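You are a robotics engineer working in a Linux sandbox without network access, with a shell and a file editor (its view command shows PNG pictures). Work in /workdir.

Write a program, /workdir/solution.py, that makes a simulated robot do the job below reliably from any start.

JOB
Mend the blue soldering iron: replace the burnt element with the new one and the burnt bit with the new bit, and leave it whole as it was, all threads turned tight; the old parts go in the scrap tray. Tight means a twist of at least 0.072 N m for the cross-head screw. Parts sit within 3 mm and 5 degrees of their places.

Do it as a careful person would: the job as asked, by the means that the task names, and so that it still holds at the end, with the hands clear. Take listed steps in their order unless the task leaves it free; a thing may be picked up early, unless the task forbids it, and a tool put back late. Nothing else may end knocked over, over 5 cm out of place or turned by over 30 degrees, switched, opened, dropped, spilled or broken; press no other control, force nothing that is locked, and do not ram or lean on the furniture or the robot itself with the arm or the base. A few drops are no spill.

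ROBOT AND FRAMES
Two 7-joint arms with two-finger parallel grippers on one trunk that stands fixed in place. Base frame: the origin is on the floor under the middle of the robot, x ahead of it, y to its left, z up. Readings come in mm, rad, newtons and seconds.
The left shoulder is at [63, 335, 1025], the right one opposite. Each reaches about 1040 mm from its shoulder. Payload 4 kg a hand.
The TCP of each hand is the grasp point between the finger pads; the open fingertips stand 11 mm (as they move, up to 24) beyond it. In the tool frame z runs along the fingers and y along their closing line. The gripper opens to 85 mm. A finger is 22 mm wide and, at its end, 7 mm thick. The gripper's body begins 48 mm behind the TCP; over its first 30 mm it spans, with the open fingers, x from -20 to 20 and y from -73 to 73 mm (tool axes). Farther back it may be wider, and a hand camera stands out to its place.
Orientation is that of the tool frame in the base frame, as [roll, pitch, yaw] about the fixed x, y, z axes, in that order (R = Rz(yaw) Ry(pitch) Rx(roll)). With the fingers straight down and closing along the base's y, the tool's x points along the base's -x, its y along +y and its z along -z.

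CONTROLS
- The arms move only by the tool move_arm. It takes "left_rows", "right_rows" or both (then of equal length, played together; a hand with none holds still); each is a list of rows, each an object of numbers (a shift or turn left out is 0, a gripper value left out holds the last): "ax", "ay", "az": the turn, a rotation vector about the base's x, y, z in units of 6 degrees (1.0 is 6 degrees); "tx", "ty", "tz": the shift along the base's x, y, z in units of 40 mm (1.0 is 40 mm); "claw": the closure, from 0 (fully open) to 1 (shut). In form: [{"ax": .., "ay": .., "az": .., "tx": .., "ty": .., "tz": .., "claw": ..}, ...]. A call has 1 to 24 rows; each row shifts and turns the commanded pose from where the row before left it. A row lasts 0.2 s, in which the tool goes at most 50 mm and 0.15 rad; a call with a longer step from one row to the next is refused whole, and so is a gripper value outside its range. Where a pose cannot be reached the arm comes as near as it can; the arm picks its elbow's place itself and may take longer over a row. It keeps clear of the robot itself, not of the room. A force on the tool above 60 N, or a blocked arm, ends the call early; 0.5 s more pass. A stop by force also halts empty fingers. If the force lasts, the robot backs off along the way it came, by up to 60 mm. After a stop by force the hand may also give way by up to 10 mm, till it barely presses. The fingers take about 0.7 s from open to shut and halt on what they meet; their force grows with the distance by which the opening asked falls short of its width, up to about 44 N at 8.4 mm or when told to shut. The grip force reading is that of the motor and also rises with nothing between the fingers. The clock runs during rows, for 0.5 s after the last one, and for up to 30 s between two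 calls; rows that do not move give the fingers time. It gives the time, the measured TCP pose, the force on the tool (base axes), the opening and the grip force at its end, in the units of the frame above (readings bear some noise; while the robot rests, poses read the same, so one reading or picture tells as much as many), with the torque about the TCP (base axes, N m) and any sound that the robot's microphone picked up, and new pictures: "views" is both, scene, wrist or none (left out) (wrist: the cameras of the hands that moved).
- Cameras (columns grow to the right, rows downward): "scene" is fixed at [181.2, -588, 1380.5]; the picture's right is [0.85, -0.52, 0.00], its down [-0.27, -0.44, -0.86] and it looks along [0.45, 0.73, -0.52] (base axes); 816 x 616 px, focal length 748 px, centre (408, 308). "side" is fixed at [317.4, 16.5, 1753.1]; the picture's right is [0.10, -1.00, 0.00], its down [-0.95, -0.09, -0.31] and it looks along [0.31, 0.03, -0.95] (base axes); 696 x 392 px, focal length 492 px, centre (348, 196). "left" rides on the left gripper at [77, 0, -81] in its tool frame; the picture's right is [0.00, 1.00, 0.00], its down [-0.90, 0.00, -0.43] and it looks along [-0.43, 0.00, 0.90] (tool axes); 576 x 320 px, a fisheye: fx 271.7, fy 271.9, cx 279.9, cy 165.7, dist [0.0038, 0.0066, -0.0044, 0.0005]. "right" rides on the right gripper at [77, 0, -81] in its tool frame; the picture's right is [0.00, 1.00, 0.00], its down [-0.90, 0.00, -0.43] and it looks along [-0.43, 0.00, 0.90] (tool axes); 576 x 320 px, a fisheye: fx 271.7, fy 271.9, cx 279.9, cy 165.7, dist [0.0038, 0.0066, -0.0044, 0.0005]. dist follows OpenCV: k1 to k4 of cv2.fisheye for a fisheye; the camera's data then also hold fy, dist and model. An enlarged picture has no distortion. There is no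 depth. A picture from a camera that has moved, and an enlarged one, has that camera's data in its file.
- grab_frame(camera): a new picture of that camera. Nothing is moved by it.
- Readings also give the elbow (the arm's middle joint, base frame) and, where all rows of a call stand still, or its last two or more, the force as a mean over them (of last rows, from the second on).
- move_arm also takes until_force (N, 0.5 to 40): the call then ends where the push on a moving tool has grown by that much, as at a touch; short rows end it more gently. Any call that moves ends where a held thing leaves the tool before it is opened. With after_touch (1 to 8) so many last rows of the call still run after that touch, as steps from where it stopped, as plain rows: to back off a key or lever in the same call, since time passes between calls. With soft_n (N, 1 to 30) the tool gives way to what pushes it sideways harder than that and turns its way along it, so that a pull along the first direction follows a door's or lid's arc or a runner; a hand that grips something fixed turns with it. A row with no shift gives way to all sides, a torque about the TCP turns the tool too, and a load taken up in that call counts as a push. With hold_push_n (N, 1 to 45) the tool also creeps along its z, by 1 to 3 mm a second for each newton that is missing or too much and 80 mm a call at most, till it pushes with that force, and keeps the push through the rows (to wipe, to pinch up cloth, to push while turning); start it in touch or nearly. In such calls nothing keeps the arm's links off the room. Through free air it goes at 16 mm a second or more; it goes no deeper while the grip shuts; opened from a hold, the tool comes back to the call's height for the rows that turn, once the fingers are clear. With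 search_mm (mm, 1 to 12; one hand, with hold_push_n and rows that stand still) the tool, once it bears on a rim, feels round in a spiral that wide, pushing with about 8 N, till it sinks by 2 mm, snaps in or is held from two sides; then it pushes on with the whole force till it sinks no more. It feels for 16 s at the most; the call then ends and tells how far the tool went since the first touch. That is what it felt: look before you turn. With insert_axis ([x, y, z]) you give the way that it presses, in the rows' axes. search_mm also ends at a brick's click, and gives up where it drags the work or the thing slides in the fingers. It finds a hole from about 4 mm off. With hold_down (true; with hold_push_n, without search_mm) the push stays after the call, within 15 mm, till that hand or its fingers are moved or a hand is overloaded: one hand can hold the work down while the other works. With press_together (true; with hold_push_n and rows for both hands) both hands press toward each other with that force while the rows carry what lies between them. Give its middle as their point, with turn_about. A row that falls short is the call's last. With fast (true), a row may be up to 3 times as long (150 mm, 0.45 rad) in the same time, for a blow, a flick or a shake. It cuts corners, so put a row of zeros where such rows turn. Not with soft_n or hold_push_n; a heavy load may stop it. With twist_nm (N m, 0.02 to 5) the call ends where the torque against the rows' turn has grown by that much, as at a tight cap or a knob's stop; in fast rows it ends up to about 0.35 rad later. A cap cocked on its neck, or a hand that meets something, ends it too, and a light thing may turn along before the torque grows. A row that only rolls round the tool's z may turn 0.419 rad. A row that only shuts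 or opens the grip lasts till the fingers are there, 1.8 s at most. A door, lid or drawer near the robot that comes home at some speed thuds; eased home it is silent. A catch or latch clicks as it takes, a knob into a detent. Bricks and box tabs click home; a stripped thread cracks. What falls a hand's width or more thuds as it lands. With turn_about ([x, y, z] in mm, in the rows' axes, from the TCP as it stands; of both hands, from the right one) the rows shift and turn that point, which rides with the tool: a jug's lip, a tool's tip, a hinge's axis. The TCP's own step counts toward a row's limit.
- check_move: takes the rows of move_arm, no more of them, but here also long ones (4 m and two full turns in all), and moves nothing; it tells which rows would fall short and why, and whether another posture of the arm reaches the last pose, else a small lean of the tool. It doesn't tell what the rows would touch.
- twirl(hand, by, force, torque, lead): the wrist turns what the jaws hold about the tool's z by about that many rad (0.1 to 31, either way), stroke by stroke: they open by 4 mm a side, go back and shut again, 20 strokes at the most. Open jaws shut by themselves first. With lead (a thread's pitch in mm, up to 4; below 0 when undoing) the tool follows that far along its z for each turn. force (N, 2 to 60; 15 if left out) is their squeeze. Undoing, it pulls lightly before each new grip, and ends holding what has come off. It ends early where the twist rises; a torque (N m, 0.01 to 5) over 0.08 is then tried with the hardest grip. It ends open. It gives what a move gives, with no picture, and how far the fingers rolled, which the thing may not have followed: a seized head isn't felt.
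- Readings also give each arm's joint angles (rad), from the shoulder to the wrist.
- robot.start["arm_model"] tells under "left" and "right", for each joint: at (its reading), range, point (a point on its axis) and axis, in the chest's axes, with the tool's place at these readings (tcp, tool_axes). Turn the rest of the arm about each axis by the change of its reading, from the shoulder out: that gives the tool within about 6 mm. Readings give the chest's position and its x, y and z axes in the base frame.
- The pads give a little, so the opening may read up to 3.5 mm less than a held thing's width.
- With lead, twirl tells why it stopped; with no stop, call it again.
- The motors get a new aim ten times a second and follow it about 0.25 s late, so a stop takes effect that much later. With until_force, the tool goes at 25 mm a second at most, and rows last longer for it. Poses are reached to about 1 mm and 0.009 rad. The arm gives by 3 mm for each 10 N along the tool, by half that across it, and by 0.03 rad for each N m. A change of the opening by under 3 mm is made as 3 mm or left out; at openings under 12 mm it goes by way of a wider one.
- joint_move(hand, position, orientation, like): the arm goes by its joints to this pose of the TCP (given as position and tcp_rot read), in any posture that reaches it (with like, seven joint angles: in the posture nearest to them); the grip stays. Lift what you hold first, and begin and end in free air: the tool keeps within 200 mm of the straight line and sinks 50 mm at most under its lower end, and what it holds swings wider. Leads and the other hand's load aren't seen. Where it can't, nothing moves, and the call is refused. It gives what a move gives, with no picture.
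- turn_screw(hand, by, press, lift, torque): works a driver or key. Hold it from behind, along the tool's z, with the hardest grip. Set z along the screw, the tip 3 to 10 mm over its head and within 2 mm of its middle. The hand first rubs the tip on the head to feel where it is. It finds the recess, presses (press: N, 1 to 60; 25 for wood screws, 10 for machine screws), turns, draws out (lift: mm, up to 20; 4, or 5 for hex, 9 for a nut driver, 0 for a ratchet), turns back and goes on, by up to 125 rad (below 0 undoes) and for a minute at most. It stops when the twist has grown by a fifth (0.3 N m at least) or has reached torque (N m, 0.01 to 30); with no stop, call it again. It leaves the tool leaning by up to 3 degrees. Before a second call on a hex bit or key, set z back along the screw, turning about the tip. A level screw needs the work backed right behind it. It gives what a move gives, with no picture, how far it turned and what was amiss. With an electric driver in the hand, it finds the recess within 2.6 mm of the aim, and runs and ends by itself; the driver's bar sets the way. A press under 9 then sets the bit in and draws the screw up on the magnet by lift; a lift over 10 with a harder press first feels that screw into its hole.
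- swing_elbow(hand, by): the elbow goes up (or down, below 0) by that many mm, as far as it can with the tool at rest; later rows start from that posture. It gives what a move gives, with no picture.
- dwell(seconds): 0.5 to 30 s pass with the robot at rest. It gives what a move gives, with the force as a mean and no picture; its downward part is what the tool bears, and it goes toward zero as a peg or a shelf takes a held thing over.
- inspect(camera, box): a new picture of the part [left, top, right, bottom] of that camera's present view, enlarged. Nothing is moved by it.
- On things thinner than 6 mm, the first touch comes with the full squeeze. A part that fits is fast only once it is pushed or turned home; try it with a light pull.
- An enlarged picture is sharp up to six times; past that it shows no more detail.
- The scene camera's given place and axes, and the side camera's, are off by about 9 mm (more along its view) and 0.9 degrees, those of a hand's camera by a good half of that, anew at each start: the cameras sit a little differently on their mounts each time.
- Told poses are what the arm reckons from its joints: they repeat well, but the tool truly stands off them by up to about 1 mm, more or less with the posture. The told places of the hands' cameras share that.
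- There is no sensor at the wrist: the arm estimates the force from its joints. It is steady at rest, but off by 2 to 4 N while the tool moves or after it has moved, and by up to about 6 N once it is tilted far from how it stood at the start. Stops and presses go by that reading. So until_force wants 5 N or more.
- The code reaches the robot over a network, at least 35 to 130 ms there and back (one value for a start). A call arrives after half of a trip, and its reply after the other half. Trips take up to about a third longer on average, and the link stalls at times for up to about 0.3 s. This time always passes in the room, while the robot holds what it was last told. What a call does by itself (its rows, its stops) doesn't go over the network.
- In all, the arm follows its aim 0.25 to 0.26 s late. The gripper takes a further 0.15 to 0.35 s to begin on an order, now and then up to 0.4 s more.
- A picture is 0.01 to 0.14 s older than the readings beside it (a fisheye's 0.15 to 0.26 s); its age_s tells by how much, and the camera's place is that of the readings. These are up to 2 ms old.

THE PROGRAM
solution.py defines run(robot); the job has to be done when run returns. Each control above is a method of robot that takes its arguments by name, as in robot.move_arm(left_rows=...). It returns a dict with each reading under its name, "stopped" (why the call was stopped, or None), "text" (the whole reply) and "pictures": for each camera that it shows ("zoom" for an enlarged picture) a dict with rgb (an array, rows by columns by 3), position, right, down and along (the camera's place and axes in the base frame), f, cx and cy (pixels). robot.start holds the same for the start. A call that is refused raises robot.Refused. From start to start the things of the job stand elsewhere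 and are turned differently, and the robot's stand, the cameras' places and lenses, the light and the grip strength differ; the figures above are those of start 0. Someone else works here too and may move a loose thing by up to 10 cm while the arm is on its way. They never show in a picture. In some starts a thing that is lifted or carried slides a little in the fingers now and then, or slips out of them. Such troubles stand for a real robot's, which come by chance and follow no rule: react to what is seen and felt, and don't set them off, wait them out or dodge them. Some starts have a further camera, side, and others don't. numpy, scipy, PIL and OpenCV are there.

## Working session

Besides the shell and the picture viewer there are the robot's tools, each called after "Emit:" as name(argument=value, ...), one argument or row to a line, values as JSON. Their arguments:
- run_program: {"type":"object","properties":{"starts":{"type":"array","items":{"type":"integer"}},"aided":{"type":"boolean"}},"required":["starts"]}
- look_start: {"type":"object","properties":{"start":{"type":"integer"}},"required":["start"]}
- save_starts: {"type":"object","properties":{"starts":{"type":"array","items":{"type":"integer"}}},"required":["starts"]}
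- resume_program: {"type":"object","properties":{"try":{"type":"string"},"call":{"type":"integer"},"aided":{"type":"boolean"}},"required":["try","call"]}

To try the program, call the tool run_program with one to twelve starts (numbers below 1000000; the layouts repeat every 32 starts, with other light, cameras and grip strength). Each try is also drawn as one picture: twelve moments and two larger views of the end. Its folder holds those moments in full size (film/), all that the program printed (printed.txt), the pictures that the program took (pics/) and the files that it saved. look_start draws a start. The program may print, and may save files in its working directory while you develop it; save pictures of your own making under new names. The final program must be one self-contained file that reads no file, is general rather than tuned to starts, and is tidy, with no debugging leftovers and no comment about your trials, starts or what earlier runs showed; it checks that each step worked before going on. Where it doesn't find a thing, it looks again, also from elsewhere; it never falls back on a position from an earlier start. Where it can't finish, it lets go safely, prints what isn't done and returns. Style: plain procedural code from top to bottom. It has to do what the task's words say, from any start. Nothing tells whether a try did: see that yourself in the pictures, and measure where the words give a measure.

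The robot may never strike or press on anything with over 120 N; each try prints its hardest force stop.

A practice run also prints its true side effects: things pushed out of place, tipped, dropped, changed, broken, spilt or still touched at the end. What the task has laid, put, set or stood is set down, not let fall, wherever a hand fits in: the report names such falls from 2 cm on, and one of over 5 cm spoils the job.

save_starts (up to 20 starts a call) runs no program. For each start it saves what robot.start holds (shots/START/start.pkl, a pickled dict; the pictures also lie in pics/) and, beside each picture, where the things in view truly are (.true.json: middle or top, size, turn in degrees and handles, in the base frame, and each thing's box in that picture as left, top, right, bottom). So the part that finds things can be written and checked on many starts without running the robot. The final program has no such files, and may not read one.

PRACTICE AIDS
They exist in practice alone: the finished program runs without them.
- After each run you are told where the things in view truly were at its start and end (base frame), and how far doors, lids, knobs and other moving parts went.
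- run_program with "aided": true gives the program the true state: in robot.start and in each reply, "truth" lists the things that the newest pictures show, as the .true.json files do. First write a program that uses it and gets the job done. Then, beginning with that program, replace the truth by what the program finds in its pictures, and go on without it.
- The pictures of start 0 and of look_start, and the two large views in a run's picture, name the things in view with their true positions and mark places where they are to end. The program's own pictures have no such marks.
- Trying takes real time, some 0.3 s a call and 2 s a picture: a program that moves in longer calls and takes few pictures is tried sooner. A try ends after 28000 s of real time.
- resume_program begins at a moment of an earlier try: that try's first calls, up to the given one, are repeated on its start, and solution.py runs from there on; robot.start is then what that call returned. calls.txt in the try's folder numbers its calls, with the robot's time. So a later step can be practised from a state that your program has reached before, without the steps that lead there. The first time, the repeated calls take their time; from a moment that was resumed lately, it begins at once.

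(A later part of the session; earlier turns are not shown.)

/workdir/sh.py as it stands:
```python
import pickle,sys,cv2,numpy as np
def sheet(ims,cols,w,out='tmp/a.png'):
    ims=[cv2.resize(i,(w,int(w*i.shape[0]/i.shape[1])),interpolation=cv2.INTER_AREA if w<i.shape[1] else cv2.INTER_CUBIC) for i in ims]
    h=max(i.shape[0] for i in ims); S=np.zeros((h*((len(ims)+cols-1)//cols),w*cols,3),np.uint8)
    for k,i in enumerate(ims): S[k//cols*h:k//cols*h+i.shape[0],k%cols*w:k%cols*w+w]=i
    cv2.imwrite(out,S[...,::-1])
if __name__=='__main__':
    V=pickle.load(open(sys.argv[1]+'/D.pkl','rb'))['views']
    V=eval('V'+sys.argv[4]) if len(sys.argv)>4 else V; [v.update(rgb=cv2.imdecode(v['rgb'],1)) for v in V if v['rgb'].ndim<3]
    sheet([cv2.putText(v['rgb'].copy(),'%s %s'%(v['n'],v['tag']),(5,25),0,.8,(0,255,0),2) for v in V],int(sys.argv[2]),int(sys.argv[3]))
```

```bash
cd /workdir; cat src/p8.py src/p9.py; cat exp1.py
```

```text
# ---------------------------------------------------------------- the driver

DRIVER_LENGTH = 204
STROKE_RISE = 0.6       # of a screw in one stroke of 270 degrees
FREE = 5.2              # the thread's depth, and a quarter turn for the tip to find the recess
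undone = dict.fromkeys(SCREWS, 0)       # how far the strokes have raised each screw


def driver_grip(hand, frame):
    """The right hand takes the driver across its collar, the left one from behind."""
    if hand == "right":
        return grip_pose(frame, UP, *GRIPS["driver", "lying"][0])
    return join(spun(frame, bearing(UP @ frame[1])), upright((0, 0, 43)))


def pass_driver(giver):
    """Hand the driver over to the other hand."""
    taker = other_hand(giver)
    meeting = np.array([things["iron"][0][0] - 125, 30, state["bench"] + 220]), tool_axes(90, 88)
    park(taker)
    set_fingers(taker, 60)
    begin_route(giver, [[driver_grip(giver, meeting)]], width(giver))
    see_grasp(giver, spread=(2, 0.5, 2, 0.5, 2, 0.5))
    frame = join(pose(giver), held[giver][1])
    begin_route(taker, [[backed(driver_grip(taker, frame), 75)]], 60)
    found, quality = refine([look(taker, place(frame, (0, 0, 70)), 90)], [("driver", frame)], (2, 2, 2, 0.7, 0.7, 0))
    frame = found if quality > 0.3 else frame
    tool = driver_grip(taker, frame)
    stopped = move_to(taker, tool, step=8, until_force=10)
    settle(taker, (0, 0, 0), tool[0], 0.8, 2)
    set_fingers(taker, 60 if stopped else 0)
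    check_grip(giver)
    if not 20 < width(taker) < 38:
        set_fingers(taker, 60)
        move_to(taker, backed(tool, 75))
        raise Failed("the driver could not be handed over")
    held[taker] = "driver", join(invert(pose(taker)), frame)
    del held[giver]
    set_fingers(giver, 60)
    move_to(giver, backed(pose(giver), 75))
    check_grip(taker)


def driver_tip():
    return place(held["left"][1], DRIVER_LENGTH * UP)


def spin_driver(axis, degrees, rise=0, **how):
    """Turn the driver about its tip, rising by so much meanwhile; tell why that was stopped, if it was."""
    calls = 1 if how.get("fast") else 3
    count = int(abs(degrees) / 13) + 1
    rows = [row(axis * rise / count / calls, axis * np.radians(degrees) / count / calls)] * count + [row()] * 2
    for _ in range(calls):
        stopped = play("left", rows, turn_about=(pose("left")[1] @ driver_tip()).tolist(), **how)
        if stopped:
            return stopped
    return ""


def take_stations(name, way):
    """The right hand goes to watch a screw from the side, the left one holds the driver high over it.

    The driver leans toward the shoulder as far as the arm's reach asks for. Gives the tool's axes for the work.
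    """
    head, iron = place(join(things["iron"], screw_seat(name, LOOSE)), (0, 0, 19)), things["iron"][0]
    sides = [bearing(head - iron) + s * a for s in (-1, 1) for a in range(60, 121, 10)]
    watches = [[(head + 5 * UP - tool_axes(side, 78) @ (15, 0, 90), tool_axes(side, 78))] for side in sides]
    if rate_routes("right", watches, width("right"))[0].min() > 5:
        park("left")
    side = sides[begin_route("right", watches, width("right"))]
    inward = bearing(chain("left", reading("left", "joint angles")[None])[2][0, 1] - head)
    options, routes = [], []
    for lean, aside in [(0, 0), *itertools.product((2.5, 5, 7, 9, 11), (-25, 0, 25))]:
        hinge = heading(inward + 90 + aside)
        leant = about(hinge, lean)
        if np.linalg.norm((head + 80 * leant @ UP - iron)[:2]) < 15.5:
            continue
        for roll in side + np.add.outer((90, 270), (-25, 0, 25)).ravel():
            turns = [leant @ tool_axes(roll + way * quarter, 0) for quarter in (0, 90, 180, 270)]
            stations = [(95, about(hinge, 9) @ turns[0])] + [(15, axes) for axes in turns]
            routes.append([(head + height * UP - axes @ driver_tip(), axes) for height, axes in stations])
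            options.append((0.04 * lean ** 2, turns[0]))
    return options[begin_route("left", routes, width("left"), extra=np.array([cost for cost, _ in options]))][1]


def watch(name, iron_seen, spread=(2.5, 0.05, 3, 0.02, 1.5, 0)):
    """See the driver's tip and the screw from the side; gives how high the screw stands over its tight place.

    iron_seen is where the right hand sees the iron; it ties that hand's view to the left hand's.
    """
    seat = join(things["iron"], screw_seat(name, TIGHT))
    feet = seat[0] + np.outer(np.arange(-1.5, 6.5, 0.1), UP)
    for _ in range(3):
        view = look("right", place(things[name], (0, 0, 32)), 48)
        view["tool"] = shifted(view["tool"], things["iron"][0] - iron_seen)
        score = rate_poses([view], [("head", seat)], feet, np.tile(seat[1], (len(feet), 1, 1)), 0.3, 0.7)
        peaks = score == maximum_filter1d(score, 21)        # a pin behind the screw can look like its recess
        fits = [refine([view], [("screw", (foot, seat[1]))], (0.6, 0.6, 0.1, 1.5, 1.5, 0)) for foot in feet[peaks]]
        frame, quality = fits[np.argmax(score[peaks] * [quality for _, quality in fits])]
        if see_grasp("left", view, spread) and quality > 0.27:
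            things[name] = frame
            return (frame[0] - seat[0])[2]
        spread = 1.5 * np.array(spread)
    state["unseen"] = name
    raise Failed("the %s or the driver's tip is not seen" % name)


def driver_sits_well():
    position, axes = held["left"][1]
    grip = position + 43 * axes[:, 2]
    return abs(grip[0]) < 6 and -12 < grip[2] < 16 and axes[2, 2] > np.cos(np.radians(4))


def aim_driver(name, axes, way):
    """Bring the driver's tip over a screw and measure both from all sides; gives where the right hand sees the iron."""
    axis = -axes[:, 2]
    sight("left", "iron")
    move_to("left", (place(things[name], (0, 0, 19)) + 18 * axis - axes @ driver_tip(), axes), step=8, until_force=10)
    view = look("right", things["iron"][0] + 10 * UP, 48)
    seen, quality = refine([view], parts_of(group("iron")), (2, 2, 2, 0, 0, 0.3))
    if quality < 0.4 or not sight("left", "iron"):
        raise Failed("the iron is not seen")
    watch(name, seen[0])
    shift_by("left", place(things[name], (0, 0, 19)) + 12 * axis - place(pose("left"), driver_tip()))
    first = things["iron"]
    spin_driver(axis, 180 * way, fast=True)
    if sight("left", "iron"):       # the camera's errors cancel between opposite sides
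        move_group(group("iron"), ((first[0] + things["iron"][0]) / 2, first[1]))
    watch(name, seen[0])
    spin_driver(axis, -90 * way, fast=True)
    watch(name, seen[0], (0.05, 1, 0.05, 0.5, 0.02, 0))
    spin_driver(axis, -90 * way, fast=True)
    return seen[0]


def stroke(name, axis, way, **how):
    """One turn of the driver through 270 degrees; tell whether the twist against it stopped it."""
    head, start = place(things[name], (0, 0, 19)), pose("left")[1]
    shift_by("left", head + 5 * axis - place(pose("left"), driver_tip()))
    settle("left", driver_tip(), head + 2 * axis, 0.8, 3)
    play("left", [row(-4.5 * axis)] * 2 + [row()])
    stopped = spin_driver(axis, 270 * way, STROKE_RISE * way, **how)
    if not stopped and abs(driver_tip()[0]) > 1.2:       # straighten the driver in the fingers, against the screw
        shift_by("left", np.clip(0.7 * driver_tip()[0], -3, 3) * pose("left")[1][:, 0])
    turned = (way * np.degrees(turn_between(start, pose("left")[1]) @ axis) + 30) % 360 - 30
    shift_by("left", 16 * axis)
    spin_driver(axis, -way * (turned if stopped else 270), fast=True)
    return "torque" in stopped


def drive(name, way):
    """Undo (way 1) or tighten (way -1) a screw; tell whether that is done, or the driver has to be gripped anew."""
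    axes = take_stations(name, way)
    axis, high = -axes[:, 2], pose("left")
    iron_seen, stops = aim_driver(name, axes, way), 0
    for _ in range(25):
        height = watch(name, iron_seen)
        undone[name] = np.clip(undone[name], height - 1, height + 0.9)
        done = undone[name] > FREE if way > 0 else stops > 1 and height < 1.8
        if done or not driver_sits_well():
            move_to("left", high, step=10)
            return done
        if way > 0:
            # A screw that has come free can jam on the tip.
            guard = {"twist_nm": 0.5} if undone[name] + STROKE_RISE > FREE else {}
            stroke(name, axis, way, fast=True, **guard)
            undone[name] += STROKE_RISE
        else:
            stops = stops + 1 if stroke(name, axis, way, fast=not stops, twist_nm=0.5) else 0
    move_to("left", high, step=10)
    raise Failed("the %s does not turn" % name)


def put_driver_back():
    """Lay the driver where it lay at first, or where someone else has put it since, and see that it stays there."""
    def alike(a, b):
        ends = np.outer((0, DRIVER_LENGTH), UP)
        return np.linalg.norm(place(a, ends) - place(b, ends), axis=1).max() < 35

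    first = state["first places"]["driver"]
    home = first if alike(first, homes["driver"]) else homes["driver"]
    park("left")
    deliver("right", None, [shifted(home, 6 * UP)])
    if confirm("right", "driver") and alike(things["driver"], home):
        del homes["driver"]
        park("right")


def drive_all(way, waiting):
    """Fetch the driver, undo or tighten the screws in the list, striking them off, and put the driver back."""
    for _ in range(40):
        try:
            if not held and not waiting and "driver" not in homes:
                return
            if not held and "driver" not in things:
                hunt("driver")
            elif not held:
                take("driver", hands=["right"])
            elif "right" in held and not waiting:
                put_driver_back()
            elif "right" in held:
                pass_driver("right")
            elif not waiting or not driver_sits_well():
                pass_driver("left")
            elif drive(waiting[0], way):
                del waiting[0]
        except Dropped as lost:
            hunt(*lost.args)
    raise Failed("the work with the driver could not be finished")


# ---------------------------------------------------------------- the job

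def tray_seats(kind, across):
    """Poses for a part just over the tray's floor."""
    (tilt, height, _), length = SHAPES[kind]["rests"][1], SHAPES[kind]["profile"][-1][0]
    turns = [about(UP, yaw) @ about(Y, tilt) for yaw in (0, 180)]
    return [((0, across, 14 + height) - axes @ (0, 0, length / 2), axes) for axes in turns]


def in_tray(name):
    return over_tray(place(things[name], [(0, 0, 0), SHAPES[kind_of(name)]["profile"][-1][0] * UP]))


def find_dropped(name, place_lost, holes):
    """A part that fell near one of the holes is looked for there when it is taken again, any other on the bench."""
    near = [(np.linalg.norm((frame[0] - place_lost)[:2]), host, frame) for host, frame in holes]
    _, host, frame = min(near + [(90, None, None)], key=lambda each: each[0])
    if host:
        hosts[name], things[name] = host, frame
    else:
        hunt(name, place_lost)


def carry(name, host, seats, depth=0):
    """Take a part to one of the seats on a host, and see that it is there."""
    if host == "tray" and name in things and in_tray(name):
        return      # it fell into the tray and could not be taken again
    for _ in range(8):
        holes = [(hosts[name], things[name])] if name in hosts else []
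        try:
            if name not in things:
                hunt(name)
            if name not in hosts and host == "rack":
                if not in_tray(name):
                    return      # a screw that has fallen on the bench may wait there
                lay_in_the_open(name)
                continue
            hand = take(name, [join(things[host], seat) for seat in seats])
            if not hand:
                continue
            deliver(hand, host, seats, depth)
            seat = things[name]
            if depth:
                placed = confirm(hand, name, rise_of(seat)) and things[name][0][2] < seat[0][2] + 1.8
            else:
                placed = confirm(hand, host) and in_tray(name)
            park(hand)
            if placed:
                return
        except Dropped as lost:
            find_dropped(*lost.args, holes + [(host, join(things[host], seats[0]))] * bool(depth))
    raise Failed("the %s does not stay on the %s" % (name, host))


def put_in(name):
    carry(name, "iron", [screw_seat(name, LOOSE)], 4.5)


def turn_screws(way, waiting):
    """Undo or tighten the screws in the list. One that the driver has thrown out of its hole is searched for first."""
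    name = state.pop("unseen", None)
    if name in hosts:
        _, hand, grip, _ = choose_grip(name, (), HANDS)
        begin_route(hand, ways_to_take(name, grip)[1], width(hand), [name])
        confirm(hand, name)
        park(hand)
    for name in set(waiting) - set(hosts):
        if way > 0:
            waiting.remove(name)
        else:
            put_in(name)
    drive_all(way, waiting)


def take_out(name, hole):
    """Move a screw from the iron to a hole of the rack; if it does not come, undo it further."""
    if state.pop("stuck", None) == name:
        undone[name] = FREE - STROKE_RISE / 2
        turn_screws(1, [name])
    try:
        carry(name, "rack", [upright((hole, 0, 12.5))], 9.5)
    except Failed:
        state["stuck"] = name if hosts.get(name) == "iron" else None
        raise


def clear_hands():
    """Set down what a hand holds, the driver at its place and a part on the bench, and move the hands away."""
    try:
        if "driver" in homes:
            drive_all(1, [])
        for hand in list(held):
            set_in_the_open(hand, (0, 0, 20), 0)
    except (Failed, state["robot"].Refused):
        for hand in list(held):
            name, grasp = held.pop(hand)
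            shift_by(hand, (state["bench"] - pose(hand)[0][2]) * UP, step=5, until_force=6)
            things[name] = join(pose(hand), grasp)
            back_off(hand, width(hand) + 12, 60)
    for hand in HANDS:
        with contextlib.suppress(Failed):
            park(hand)


def steps():
    yield "finding the things", survey, ()
    yield "scrapping the burnt bit", carry, ("old bit", "tray", tray_seats("bit", -30))
    yield "undoing the screws", turn_screws, (1, list(SCREWS))
    for name, hole in zip(SCREWS, (-60, -30, 0)):
        yield "taking out the " + name, take_out, (name, hole)
    yield "scrapping the burnt element", carry, ("old element", "tray", tray_seats("element", 14))
    yield "fitting the new element", carry, ("new element", "iron", [upright(ELEMENT_SEAT)], 10.5)
    for name in reversed(SCREWS):
        yield "putting in the " + name, put_in, (name,)
    yield "tightening the screws", turn_screws, (-1, list(SCREWS))
    yield "fitting the new bit", carry, ("new bit", "iron", [upright(BIT_SEAT)], 22.5)


def attempt(title, step, args):
    """Do a step, with up to four tries; tell whether it worked."""
    for _ in range(4):
        try:
            step(*args)
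            return True
        except (Failed, state["robot"].Refused) as trouble:
            print("Trouble in %s: %s" % (title, trouble))
            clear_hands()
    return False


def run(robot):
    state.update(robot=robot, now=robot.start, arms=robot.start["arm_model"], bench=745.0,
                 mounts=dict.fromkeys(HANDS, MOUNT))
    plan = list(steps())
    for number, step in enumerate(plan):
        if not attempt(*step):
            print("Not done: " + "; ".join(title for title, _, _ in plan[number:]) + ".")
            return
    print("The iron is mended.")
def record_bench(): state["first places"] = dict(things)
_js2 = joint_step
def joint_step(hand, angles):
    r = _js2(hand, angles)
    if 'left' in held and state.get('spy'):
        print('STEP', hand, state['calls'], reading(hand, 'joint angles'), 'asked', angles, 'F', reading('left', 'wrist_force'), 'w', width('left'), [(t['centre'], t['tilt'], t['yaw']) for t in TRUE.get('cross screwdriver', [])])
        if hand == 'left':
            snap('left', (200, 110, 360, 270)); snap('right', (120, 0, 440, 320))
            print('   believed', place(hf('left'), (0, 0, 102)), [(t['centre'], t['tilt'], t['yaw']) for t in TRUE.get('cross screwdriver', [])])
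    return r
def run(robot):
    state.update(robot=robot, now=robot.start, arms=robot.start['arm_model'], bench=745.0, mounts=dict.fromkeys(HANDS, MOUNT), calls=0, tag='survey')
    try:
        survey(); state['tag'] = '1'
        carry("old bit", "tray", tray_seats("bit", -30)); state['tag'] = '2'
        take('driver', hands=['right']); pass_driver('right')
        snap('left', (200, 110, 360, 270))
        state['spy'] = True
        take_stations('first screw', -1)
    except Exception:
        import traceback; print(traceback.format_exc())
    dump()
```

```bash
cd /workdir; cat src/dev.py | head -200; cat t_drv.py; cat vv.py; tail -30 runs/037_start2/log.txt | cut -c1-260; ls runs/037_start2 runs/037_start2/pics | tail -50
```

```text
# ================= development only
import pickle
np.set_printoptions(precision=2, suppress=True, linewidth=200)
TRUE = {}
LOG = []
MOVES = []
_call = call
def call(name, **args):
    if time.time() > state.get('until', 1e18): state['until'] = 1e18; raise TimeUp()
    r = _call(name, **args)
    state['calls'] = state.get('calls', 0) + 1
    seen = {}
    for t in r.get('truth') or []:
        seen.setdefault(t['name'], []).append(t)
    TRUE.update(seen)
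    if 'left_position' in r and name != 'inspect': MOVES.append((state['calls'], name, r['time_s'], {k: r[k] for k in r if k.startswith(('left_', 'right_'))}))
    if r.get('stopped'): print('   STOP', state['calls'], name, r['stopped'].replace('the force on the tool changed by as much as was asked','TOUCH').split('; the commanded')[0][:130])
    extra = [l for l in r['text'].split('\n') if not l.startswith(('left_', 'right_', 'chest', 'time_s', 'stopped', 'truth', 'left joints', 'right joints', 'stops so far')) and l.strip()]
    if extra and name not in ('inspect', 'grab_frame'): print('   TEXT', name, [e[:200] for e in extra])
    return r
_snap = snap
def snap(hand, box):
    before = state['now']['time_s']
    v = _snap(hand, box)
    if state['now']['time_s'] == before and not state.get('warned'): print('INSPECT HAS NO READINGS'); state['warned'] = 1
    v['n'] = state['calls']; v['tag'] = state.get('tag'); v['true'] = {k: list(t) for k, t in TRUE.items()}
    v['things'] = dict(things); v['hosts'] = dict(hosts); v['held'] = dict(held)
    LOG.append(dict(v, rgb=cv2.imencode('.jpg', v['rgb'], [cv2.IMWRITE_JPEG_QUALITY, 97, cv2.IMWRITE_JPEG_SAMPLING_FACTOR, cv2.IMWRITE_JPEG_SAMPLING_FACTOR_444])[1]))
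    return v
def say(tag, h):
    print(tag, 'c', state['calls'], 't', state['now']['time_s'], h, pose(h)[0], 'F', reading(h, 'wrist_force'), 'M', reading(h, 'moment'), 'w', width(h), 'q', reading(h, 'joint angles'))
def dump():
    keys = ('hand', 'tool', 'opening', 'f', 'centre', 'rgb', 'n', 'tag', 'true', 'things', 'held', 'posture', 'box', 'hosts')
    pickle.dump(dict(views=[{k: v[k] for k in keys} for v in LOG], true=TRUE, moves=MOVES, hosts=hosts, stations=[v['n'] for v in stations], searches=SEARCHES, revisits=REVISITS, state={k: v for k, v in state.items() if k not in ('robot', 'now', 'first views')},
                     now={k: v for k, v in state['now'].items() if k != 'pictures'}, things=things, held=held), open('D.pkl', 'wb'))
_log = open('log.txt', 'w')
def print(*a, **k):
    _log.write(' '.join(str(v) for v in a) + '\n'); _log.flush()
def nearest(name, xy):
    return min(TRUE[name], key=lambda t: np.hypot(*(np.array(t['centre'][:2]) - xy[:2])))
def _fmt(x):
    if isinstance(x, tuple) and len(x) == 2 and isinstance(x[1], np.ndarray) and x[1].shape == (3, 3):
        return '<%s z%s>' % (np.round(x[0], 1), np.round(x[1][:, 2], 3))
    if isinstance(x, np.ndarray) and x.ndim == 2: return ''
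    if isinstance(x, dict): return 'view%s' % x.get('n') if 'rgb' in x else str(x)
    if isinstance(x, (list, tuple)): return '(' + ','.join(_fmt(v) for v in x[:4]) + (',..)' if len(x) > 4 else ')')
    if isinstance(x, (float, np.floating)): return '%.2f' % x
    return str(x)
_depth = [0]
def trace(name, after=None, args=True, pre=False):
    f = globals()[name]
    def g(*a, **k):
        if pre: print(' ' * _depth[0] + '>' + name, _fmt(a) if args else '', 'c', state.get('calls'), 't', state['now']['time_s'])
        _depth[0] += 1
        try: r = f(*a, **k)
        finally: _depth[0] -= 1
        if not pre or r is not None or after: print(' ' * _depth[0] + name, _fmt(a) if args and not pre else '', '->', _fmt(r), after(r, *a, **k) if after else '')
        return r
    globals()[name] = g
FITS = []
_refine = refine
def refine(views, parts, spread):
    r = _refine(views, parts, spread)
    if not state.get('searching') and parts[0][0] != 'pad':
        FITS.append(([v['n'] for v in views], [v['tool'] for v in views], parts, tuple(spread), r, dict(things), {h: (n, join(pose(h), g)) for h, (n, g) in held.items()}))
        print(' ' * _depth[0] + 'fit#%d' % (len(FITS) - 1), 'v', [v['n'] for v in views], [k for k, _ in parts[:2]], 'q %.2f' % r[1], 'd', (r[0][0] - parts[0][1][0]) @ parts[0][1][1], np.degrees(turn_between(parts[0][1][1], r[0][1])) @ parts[0][1][1])
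    return r
_search = search
def search(*a):
    state['searching'] = True
    r = _search(*a)
    state['searching'] = False
    clue = a[4]['n'] if len(a) > 4 and a[4] else None
    SEARCHES.append(([v['n'] for v in a[0]], a[1], a[2], a[3], clue, r, dict(things), dict(hosts), state.get('tag')))
    print(' ' * _depth[0] + 'search#%d' % (len(SEARCHES) - 1), a[1][0][0], [v['n'] for v in a[0]][:3], np.round(a[2]), np.round(a[3]), clue, _fmt(r))
    return r
SEARCHES, REVISITS = [], []
_changes = changes
def changes(before, view):
    r = _changes(before, view); REVISITS.append((before['n'], view['n']))
    print(' ' * _depth[0] + 'revisit', before['n'], view['n'], int(r.sum()))
    return r
class TimeUp(Exception): pass
_rate = rate_routes
_begin = begin_route
def begin_route(hand, routes, opening, skip=(), extra=0, near=None, limit=12):
    c, p = _rate(hand, routes, opening, skip, near); b = int(np.argmin(c + extra))
    if c[b] > 2.5: print(' ' * _depth[0] + 'route', hand, b, 'cost %.1f' % c[b], routes[b][0][0], p[b])
    globals()['rate_routes'] = lambda *a: (c, p)
    try: return _begin(hand, routes, opening, skip, extra, None, limit)
    finally: globals()['rate_routes'] = _rate
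TN = {'old bit': 'burnt bit', 'old element': 'burnt element', 'driver': 'cross screwdriver'}
def truth(name, p):
    n = 'cross-head screw' if 'screw' in name else TN.get(name, name)
    if n not in TRUE: return ''
    t = nearest(n, p); return 'TRUE %s %s tilt %s yaw %s' % (t['centre'], t.get('foot_top_z'), t.get('tilt'), t.get('yaw'))
def hf(h): return join(pose(h), held[h][1]) if h in held else None
for n in ('take', 'lay_in_the_open', 'set_in_the_open', 'deliver', 'pass_driver', 'drive', 'hunt'): trace(n, pre=True, args=n != 'deliver')
trace('choose_grip', args=False)
trace('grip_and_lift', args=False, after=lambda r, h, *a: 'w %s F %s' % (width(h), reading(h, 'wrist_force')))
trace('lower_into', args=False, after=lambda r, h, g, d: 'foot-goal %s F %s %s' % (hf(h)[0] - g[0], reading(h, 'wrist_force'), truth(held[h][0], g[0])))
trace('stroke', args=False, after=lambda r, n, *a, **k: 't %s %s' % (state['now']['time_s'], truth(n, things[n][0])))
_spin = spin_driver
def spin_driver(axis, degrees, rise=0, **how):
    r = _spin(axis, degrees, rise, **how)
    if rise: print('  spun', 'tip-head', (place(pose('left'), driver_tip()) - place(things[state['screw']], (0, 0, 19))), 'F', reading('left', 'wrist_force'), 'M', reading('left', 'moment'))
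    return r
_drive = drive
def drive(name, way):
    state['screw'] = name
    return _drive(name, way)
_js = joint_step
def joint_step(hand, angles):
    r = _js(hand, angles)
    if not r: print('  JOINT STEP FAILED', hand, reading(hand, 'joint angles'), angles)
    if r and hand in held and np.linalg.norm(pose(hand)[0] - state['lifted']) > 50: force_drop(hand, 'way')
    return r
trace('take_stations', args=False, after=lambda r, *a: 'lean %.1f' % np.degrees(np.arccos(-r[2, 2])))
trace('confirm')
trace('watch', args=False, after=lambda r, *a: 'tip %s grip %s' % (driver_tip(), place(held['left'][1], (0, 0, 43))))
DROPS = {}
def force_drop(hand, when):
    if state['tag'] == 'survey': return
    key = (int(state['tag']), when)
    plan = DROPS.get(str([round(v) for v in state['robot'].start['left_position']]), [])
    if hand in held and key in plan:
        plan.remove(key)
        print('FORCED DROP', key, held[hand][0], hf(hand)[0])
        set_fingers(hand, 50); call('dwell', seconds=1)
        if (key[0], 'fake') in plan:
            name = held.pop(hand)[0]; put_on(name, 'iron', screw_seat(name, LOOSE)); park(hand); raise Fake()
        check_grip(hand, 'left the tool')
class Fake(Exception): pass
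_gl = grip_and_lift
def grip_and_lift(hand, *a):
    r = _gl(hand, *a)
    state['lifted'] = pose(hand)[0]
    if r: force_drop(hand, 'lift')
    return r
_sg = see_grasp
def see_grasp(hand, *a, **k):
    force_drop(hand, 'route')
    return _sg(hand, *a, **k)
_hunt = hunt
def hunt(name, *p):
    try: _hunt(name, *p)
    finally: print('HUNTED', name, _fmt(things.get(name)), [(t['centre'], t['tilt'], t['yaw']) for t in TRUE.get('cross-head screw' if 'screw' in name else TN.get(name, name), [])])
_dump = dump
def dump():
    _dump(); pickle.dump(FITS, open('F.pkl', 'wb'))
def traced(step):
    def g(*a):
        import traceback
        try: return step(*a)
        except Exception:
            print(traceback.format_exc()[-900:]); dump(); raise
    return g
def run(robot):
    import traceback, copy
    t0 = time.time()
    state.update(robot=robot, now=robot.start, bench=745.0, mounts=dict.fromkeys(HANDS, MOUNT), calls=0)
    first = 0; lost = []
    if RESUME:
        first = RESUME[1]; s, a, b, c = pickle.load(open('/workdir/runs/%s/cp%d.pkl' % RESUME, 'rb'))
        state.update(s); things.update(a); hosts.update(b); held.update(c)
    else: state['arms'] = robot.start['arm_model']
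    try:
        for k, (title, step, args) in enumerate(steps()):
            if k < first or k in SKIP: continue
            if k > LAST: break
            pickle.dump(({k: v for k, v in state.items() if k not in ('robot', 'now', 'first views')}, things, hosts, held), open('cp%d.pkl' % k, 'wb'))
            print('=== step', k, title, 'call', state['calls'], 't', state['now']['time_s'], 'real', int(time.time() - t0))
            state['tag'] = 'survey' if k == 0 else str(k)
            drill = str([round(v) for v in robot.start['left_position']]) in DROPS
            if drill:
                if k == 11 and any('screw' in str(n) for n in lost) or args and args[0] in lost: continue
                if time.time() - t0 > 5000: break
                state['until'] = time.time() + (2000 if k in (2, 11) else 900)
                try: ok = attempt(title, traced(step), args)
                except Fake: ok = True
                except TimeUp: ok = False; print('TIME UP'); clear_hands()
                state['until'] = 1e18; dump()
                if not ok:
                    print('GAVE UP'); lost.append(args and args[0])
                    if k in (0, 2, 7) or k in (3, 4, 5, 6) and hosts.get(args[0]) == 'iron': break
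            elif not attempt(title, traced(step), args): print('GAVE UP'); break
        print('=== END call', state['calls'], 't', state['now']['time_s'], 'real', int(time.time() - t0))
        pickle.dump(({k: v for k, v in state.items() if k not in ('robot', 'now', 'first views')}, things, hosts, held), open('cpend.pkl', 'wb'))
    except Exception:
        print(traceback.format_exc()[-1500:])
    dump()
exec(open('/workdir/t_kin.py').read().split("def job")[0])
VERB=True
def joint_step(h,q):
    q0=reading(h,'joint angles'); L=np.linspace(q0,q,30)
    if VERB:
        s='%s dq %s max6 %.2f to %s'%(h,q-q0,np.abs(q-q0)[:6].max(),chain(h,q[None])[0][0])
        if h in held:
            at,fa,_,_=chain(h,L); tip=at+fa@place(held[h][1],DRIVER_LENGTH*UP)
            s+=' room %.0f tip %s'%(clearance(h,L,width(h),loaded=True).min(),tip[-1]-things['iron'][0])
        print('   ',s,'q',q)
    setq(h,q); return True
def refine(views,parts,spread): return parts[0][1],1
def look(*a): return None
def set_fingers(h,o): state['now'][h+'_gripper_width']=max(o,28)
if __name__=='__main__':
    st=int(sys.argv[1]); setup(st); homes.clear(); state['name']='driver'
    for h in HANDS: setq(h,reading(h,'joint angles'))
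    things.setdefault('driver',(np.array([470,-313,757.]),about(UP,95)@about(Y,91.8)))
    things.pop('old bit'); hosts.pop('old bit')
    for rep in range(2):
        print('take'); take('driver',hands=['right']); print('pass'); pass_driver('right')
        print('stations'); take_stations('first screw',-1)
        print('pass back'); pass_driver('left'); park('left'); deliver('right',None,[shifted(homes['driver'],6*UP)]) if 0 else None
        things['driver']=homes['driver']; held.clear(); park('right')
# vv.py cols width run:n ... : raw views with the believed things drawn
exec(open('/workdir/off.py').read())
ims=[]; cache={}
for a in sys.argv[3:]:
    run,n=a.split(':')
    if run not in cache: cache={run:load(run,False)}
    v={v['n']:v for v in cache[run][0]}[int(n)]
    im=v['rgb'].copy()
    if os.environ.get('DRAW'): im=draw(v,[(kind_of(k),f) for k,f in v['things'].items()],spacing=3)
    ims.append(cv2.putText(im,a[-8:],(5,25),0,.8,(0,255,0),2))
sheet(ims,int(sys.argv[1]),int(sys.argv[2]),'tmp/a.png')
 choose_grip  -> (1.17,right,(90,86,(0,0,13)),None) 
  fit#6 v [58] ['pivot', 'driver'] q 0.59 d [-0.12  0.16  1.29] [-0.46  0.52  0.  ]
  search#8 driver [58] [ 518. -225.] [110 110] None (<[ 532.3 -314.8  757.6] z[-0.16  0.99 -0.04]>,0.57)
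 confirm (right,driver,0) -> True 
 grip_and_lift  -> True w 27.2 F [ 0.6 -0.7 -1.8]
take  -> right 
>pass_driver (right) c 63 t 158.3
 fit#7 v [66] ['pivot', 'driver'] q 0.68 d [ 0.73 -0.09 -0.22] [-0.    0.02  0.18]
 fit#8 v [66] ['pivot', 'driver'] q 0.61 d [-0.78 -0.17  2.5 ] [-0.01 -2.67  0.15]
 fit#9 v [69] ['driver'] q 0.36 d [-0.18  0.28 -0.77] [-0.44  0.01 -0.  ]
STEP right 75 [ 0.73  0.4   0.45  1.28 -0.3   1.62 -2.03] asked [ 0.75  0.41  0.48  1.27 -0.32  1.62 -2.03] F [-0.4  0.8  0.7] w 33.2 [([501.0, -74.0, 958.0], 0, -89.0)]
STEP right 76 [ 0.44  0.39  0.56  1.32  0.07  1.06 -1.89] asked [ 0.44  0.39  0.55  1.32  0.08  1.06 -1.9 ] F [ 0.4 -0.4  2.6] w 33.2 [([501.0, -73.0, 958.0], 0, -89.0)]
STEP right 77 [ 0.14  0.38  0.65  1.36  0.45  0.5  -1.74] asked [ 0.13  0.37  0.63  1.36  0.47  0.51 -1.77] F [0.6 0.  0.9] w 33.2 [([501.0, -73.0, 958.0], 0, -89.0)]
STEP right 78 [-0.23  0.52 -0.07  1.45  0.83  0.4  -1.31] asked [-0.24  0.52 -0.09  1.46  0.86  0.4  -1.32] F [0.9 0.5 0.6] w 33.2 [([501.0, -73.0, 958.0], 0, -89.0)]
STEP right 79 [-0.58  0.64 -0.74  1.55  1.18  0.26 -0.85] asked [-0.61  0.66 -0.8   1.55  1.24  0.29 -0.88] F [1.8 1.6 0.9] w 33.2 [([501.0, -73.0, 958.0], 0, -89.0)]
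STEP right 80 [-0.46  0.79 -0.57  1.47  1.57 -0.54 -0.8 ] asked [-0.47  0.79 -0.59  1.47  1.58 -0.52 -0.8 ] F [ 0.9 -0.6  1.9] w 33.2 [([501.0, -74.0, 958.0], 0, -89.0)]
STEP right 81 [-0.33  0.92 -0.36  1.4   1.92 -1.34 -0.72] asked [-0.34  0.92 -0.37  1.39  1.93 -1.34 -0.72] F [ 1.3 -2.1  3.8] w 33.2 [([501.0, -74.0, 958.0], 0, -89.0)]
STEP right 82 [-0.25  1.09 -0.3   1.48  1.93 -1.24 -0.65] asked [-0.24  1.09 -0.28  1.48  1.93 -1.26 -0.65] F [1.2 0.5 3.8] w 33.2 [([501.0, -73.0, 958.0], 0, -89.0)]
 route left 30 cost 6.4 [ 570.2    40.68 1148.8 ] [ 1.03  0.69  1.34  0.92 -0.84  1.7  -2.78]
STEP left 83 [-0.63  0.92 -1.06  2.1  -1.53  0.6   2.77] asked [-0.64  0.93 -1.09  2.1  -1.52  0.57  2.77] F [ 0.7 -1.  -0.4] w 33.2 [([486.0, -51.0, 1037.0], 7, -80.0)]
   believed [ 486.73  -50.57 1036.52] [([487.0, -52.0, 1037.0], 6, -80.0)]
STEP left 86 [-0.05  0.65 -0.27  1.44 -0.85  1.36  0.7 ] asked [-0.06  0.66 -0.29  1.44 -0.84  1.36  0.7 ] F [-0.1 -2.6 -0.5] w 33.2 [([483.0, -25.0, 1012.0], 77, -106.0)]
   believed [ 482.5   -24.08 1012.58] [([483.0, -25.0, 1012.0], 77, -106.0)]
STEP left 89 [ 0.56  0.35  0.48  1.57 -0.91  1.2  -0.59] asked [ 0.6   0.36  0.55  1.57 -0.93  1.21 -0.58] F [ 0.1 -0.8 -0.7] w 33.2 [([529.0, 3.0, 1037.0], 110, -78.0)]
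   believed [ 527.29    2.84 1038.74] [([529.0, 4.0, 1037.0], 110, -78.0)]
STEP left 92 [ 1.05  0.78  1.3   0.72 -0.56  1.89 -3.02] asked [ 1.06  0.8   1.37  0.72 -0.62  1.9  -2.99] F [ 1.1  0.6 -1.1] w 32.4 [([563.0, 65.0, 1092.0], 102, 22.0)]
   believed [ 552.38   69.8  1091.23] [([563.0, 65.0, 1092.0], 102, 22.0)]
STEP left 95 [ 1.04  0.71  1.38  0.93 -0.86  1.72 -2.77] asked [ 1.03  0.69  1.34  0.92 -0.84  1.7  -2.78] F [-0.3  0.5 -0.7] w 32.4 [([592.0, 28.0, 1094.0], 115, -31.0)]
   believed [ 581.99   33.52 1090.96] [([592.0, 28.0, 1094.0], 115, -31.0)]
take_stations  ->  lean 5.0
024_zoom.json
024_zoom.png
026_zoom.json
026_zoom.png
029_zoom.json
029_zoom.png
033_zoom.json
033_zoom.png
035_zoom.json
035_zoom.png
038_zoom.json
038_zoom.png
040_zoom.json
040_zoom.png
045_zoom.json
045_zoom.png
059_zoom.json
059_zoom.png
060_zoom.json
060_zoom.png
066_zoom.json
066_zoom.png
072_zoom.json
072_zoom.png
082_zoom.json
082_zoom.png
085_zoom.json
085_zoom.png
091_zoom.json
091_zoom.png
103_zoom.json
103_zoom.png
104_zoom.json
104_zoom.png
107_zoom.json
107_zoom.png
108_zoom.json
108_zoom.png
110_zoom.json
110_zoom.png
111_zoom.json
111_zoom.png
114_zoom.json
114_zoom.png
115_zoom.json
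115_zoom.png
117_zoom.json
117_zoom.png
118_zoom.json
118_zoom.png
```

```bash
cd /workdir; python vv.py 4 400 037_start2:87 037_start2:90 037_start2:93 037_start2:96 037_start2:88 037_start2:91 037_start2:94 037_start2:97; cat off.py; cat t_kin.py
```

```text
import pickle,os,sys
for p in ('p1','p2','p3','p4','p5','p6'):
    if os.path.exists(f'/workdir/src/{p}.py'): exec(compile(open(f'/workdir/src/{p}.py').read(),p,'exec'))
from sh import sheet
np.set_printoptions(precision=2,suppress=True,linewidth=200)
def load(run,cal=True):
    D=pickle.load(open(f'/workdir/runs/{run}/D.pkl','rb')); V=D['views']; [v.update(rgb=cv2.imdecode(v['rgb'],1)) for v in V if v['rgb'].ndim<3]; state.clear(); state["vain hunts"]=0; state.update(D["state"]); things.clear(); state['now']=D['now']
    stations[:]=[v for v in V if v['n'] in D.get('stations',())]
    if cal and state['mounts']['left'][0][0]==77:
        f=f'/workdir/runs/{run}/cal.pkl'
        if not os.path.exists(f):
            z=[calibrate(h,[v for v in V if v['hand']==h and v['tag']=='survey'],[v for v in V if v['hand']==h and v['tag'] in('open','shut')]) for h in HANDS]
            pickle.dump((state['mounts'],z),open(f,'wb'))
        state['mounts'],z=pickle.load(open(f,'rb')); state['bench']=np.mean(z)
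    return V,D
def draw(v,parts,im=None,spacing=1.5,occl=True):
    im=v['rgb'].copy() if im is None else im
    for kind,f in parts:
        P,U,N=[a[0] for a in outline(v,kind,f[0][None],f[1][None],spacing)]
        hid=~N.any(1)
        if occl:
            if kind!='pad': hid|=behind_fingers(v,P)
            for k,g in parts: hid|=behind_part(v,P,k,g)
        for u in U[~hid]:
            if abs(u).max()<5000: cv2.circle(im,tuple(np.round(u*16).astype(int)),10,(0,255,0),-1,cv2.LINE_AA,4)
    return im
def old(run):
    out=[]
    for e in pickle.load(open(f'/workdir/runs/{run}/D.pkl','rb'))['log']:
        p=e['pic']
        if 'along' not in p or e['hand'] not in HANDS: continue
        A=Rotation.from_matrix(np.array([p[k] for k in('right','down','along')]).T).as_matrix()
        out.append(dict(hand=e['hand'],tool=join((np.array(p['position']),A),invert(MOUNT)),opening=e['w'][e['hand']],f=p['f'],centre=np.array([p['cx'],p['cy']])-.5,rgb=p['rgb'],tag=e['tag'],truth=e['truth']))
    return out
import json,glob
def pics(run,hand,opening):
    out=[]
    for f in sorted(glob.glob(f'/workdir/runs/{run}/pics/*zoom.json')):
        p=json.load(open(f))
        A=Rotation.from_matrix(np.array([p[k] for k in('right','down','along')]).T).as_matrix()
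        out.append(dict(hand=hand,tool=join((np.array(p['position']),A),invert(MOUNT)),opening=opening,f=p['f'],centre=np.array([p['cx'],p['cy']])-.5,rgb=cv2.imread(f[:-4]+'png')[...,::-1].copy(),tag=f[-13:-10]))
    return out
def load010(st):
    D=pickle.load(open(f'/workdir/runs/010_start{st}/D.pkl','rb')); V=[]; T={}
    for (tag,h),s,pics_,truth,*_ in D:
        if tag=='frame': continue
        p=list(pics_.values())[0]; A=Rotation.from_matrix(np.array([p[k] for k in('right','down','along')]).T).as_matrix()
        V.append(dict(hand=h,tool=join((np.array(p['position']),A),invert(MOUNT)),opening=s[h][2],f=p['f'],centre=np.array([p['cx'],p['cy']])-.5,rgb=p['rgb'],tag=tag))
        for t in truth or []: T[t['name']]=[t]
    state.clear(); things.clear(); state.update(bench=745.,mounts={h:MOUNT for h in HANDS})
    f=f'/workdir/runs/010_start{st}/cal.pkl'
    if not os.path.exists(f):
        z=[calibrate(h,[v for v in V if v['hand']==h and v['tag']=='survey'],[v for v in V if v['hand']==h and v['tag'] in('open','shut')]) for h in HANDS]
        pickle.dump((state['mounts'],z),open(f,'wb'))
    state['mounts'],z=pickle.load(open(f,'rb')); state['bench']=np.mean(z)
    return [v for v in V if v['tag']=='survey'],T
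def surveys():
    for st in (1,5,8,17,20,27): yield (f'010/{st}',*load010(st))
    for r in sorted(glob.glob('/workdir/runs/02*/D.pkl')):
        V,D=load(r.split('/')[-2]); V=[v for v in V if v['tag']=='survey']
        if len(V)>=8: yield r.split('/')[-2],V[:8],{**D['true'],**V[7]['true']}
def true_frames(T):
    F={}; I=np.eye(3); C=lambda n:np.array(T[n][0]['centre'],float); Yw=lambda n,a=0:about(UP,T[n][0]['yaw']+a)
    if 'burnt element' in T: F['iron']=np.r_[C('burnt element')[:2],882],I
    if 'screw block' in T: F['rack']=C('screw block')-11*UP,Yw('screw block')
    if 'spares block' in T: F['spares']=C('spares block')-11*UP,Yw('spares block')
    if 'iron scrap' in T: F['tray']=np.r_[T['iron scrap'][0]['top'][:2],740],Yw('iron scrap',90)
    if 'cross screwdriver' in T: R=Yw('cross screwdriver')@about(Y,91.8); F['driver']=C('cross screwdriver')-R[:,2]*102-UP*2,R
    if 'new element' in T and T['new element'][0]['tilt']==0: F['new element']=C('new element')-49*UP,Yw('new element',-30)
    return F
import os; os.environ['OMP_NUM_THREADS']=os.environ['OPENBLAS_NUM_THREADS']='1'
exec(open('/workdir/t_all.py').read().split("if __name__")[0]); cv2.setNumThreads(1)
from multiprocessing import Pool
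WAY=[]
def setq(h,q):
    at,fa,_,_=chain(h,q[None]); n=state['now']; n[h+'_joint angles']=q; n[h+'_position']=at[0]; n[h+'_tcp_rot']=Rotation.from_matrix(fa[0]).as_euler('xyz')
def joint_step(h,q):
    if h in held: WAY.append(chain(h,np.linspace(reading(h,'joint angles'),q,12))[0]); state['dq']+=np.abs(q-reading(h,'joint angles')).max()
    setq(h,q); return True
def play(h,rows,**k):
    p,R=pose(h); q=reading(h,'joint angles')[None]
    for r in rows:
        p=p+40*np.array([r[a] for a in('tx','ty','tz')]); R=turn(np.radians(6)*np.array([r[a] for a in('ax','ay','az')]))@R
        q=solve_joints(h,q,p[None],R[None],3)[0]
    setq(h,q[0])
def set_fingers(h,o): state['now'][h+'_gripper_width']=max(o,THICKNESS[kind_of(state['name'])])
def confirm(*a): return True
def see_grasp(*a,**k): return True
def lower_into(h,goal,d): move_to(h,join(goal,invert(held[h][1]))); return True
def job(st):
    setup(st); homes.clear(); out=[]
    for h in HANDS: setq(h,reading(h,'joint angles'))
    for title,f,a in steps():
        if f is take_out: f,a=carry,(a[0],'rack',[upright((a[1],0,12.5))],9.5)
        if f is not carry or a[0] not in things or a[1] not in things: continue
        state['name']=a[0]; WAY.clear(); state['dq']=0; t=time.time()
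        try: carry(*a)
        except Failed as e: out.append((st,title,999,999,999,999,999,0)); held.clear(); continue
        P=np.vstack(WAY); lo=np.minimum(P[[0,-1]].min(0),(470,-400,0)); hi=np.maximum(P[[0,-1]].max(0),(780,400,0))
        out.append((st,title,np.linalg.norm((P-np.clip(P,lo,hi))[:,:2],axis=1).max(),P[:,2].max(),np.linalg.norm(np.diff(P,axis=0),axis=1).sum(),state['dq'],len(WAY),time.time()-t))
    return out
with Pool(2) as P: R=sum(P.map(job,[int(a) for a in sys.argv[1:]],1),[])
A=np.array([r[2:] for r in R]); ok=A[:,0]<999; print('failed',[r[:2] for r in R if r[2]==999])
for t in dict.fromkeys(r[1] for r in R):
    a=np.array([r[2:] for r in R if r[1]==t and r[2]<999]); print('%-32s stray %3.0f max %3.0f  z %4.0f len %4.0f dq %.1f steps %.1f t %.0f'%(t,a[:,0].mean(),a[:,0].max(),*a[:,1:].mean(0)))
print('ALL',A[ok].mean(0),'stray>40:',(A[ok,0]>40).mean())
```

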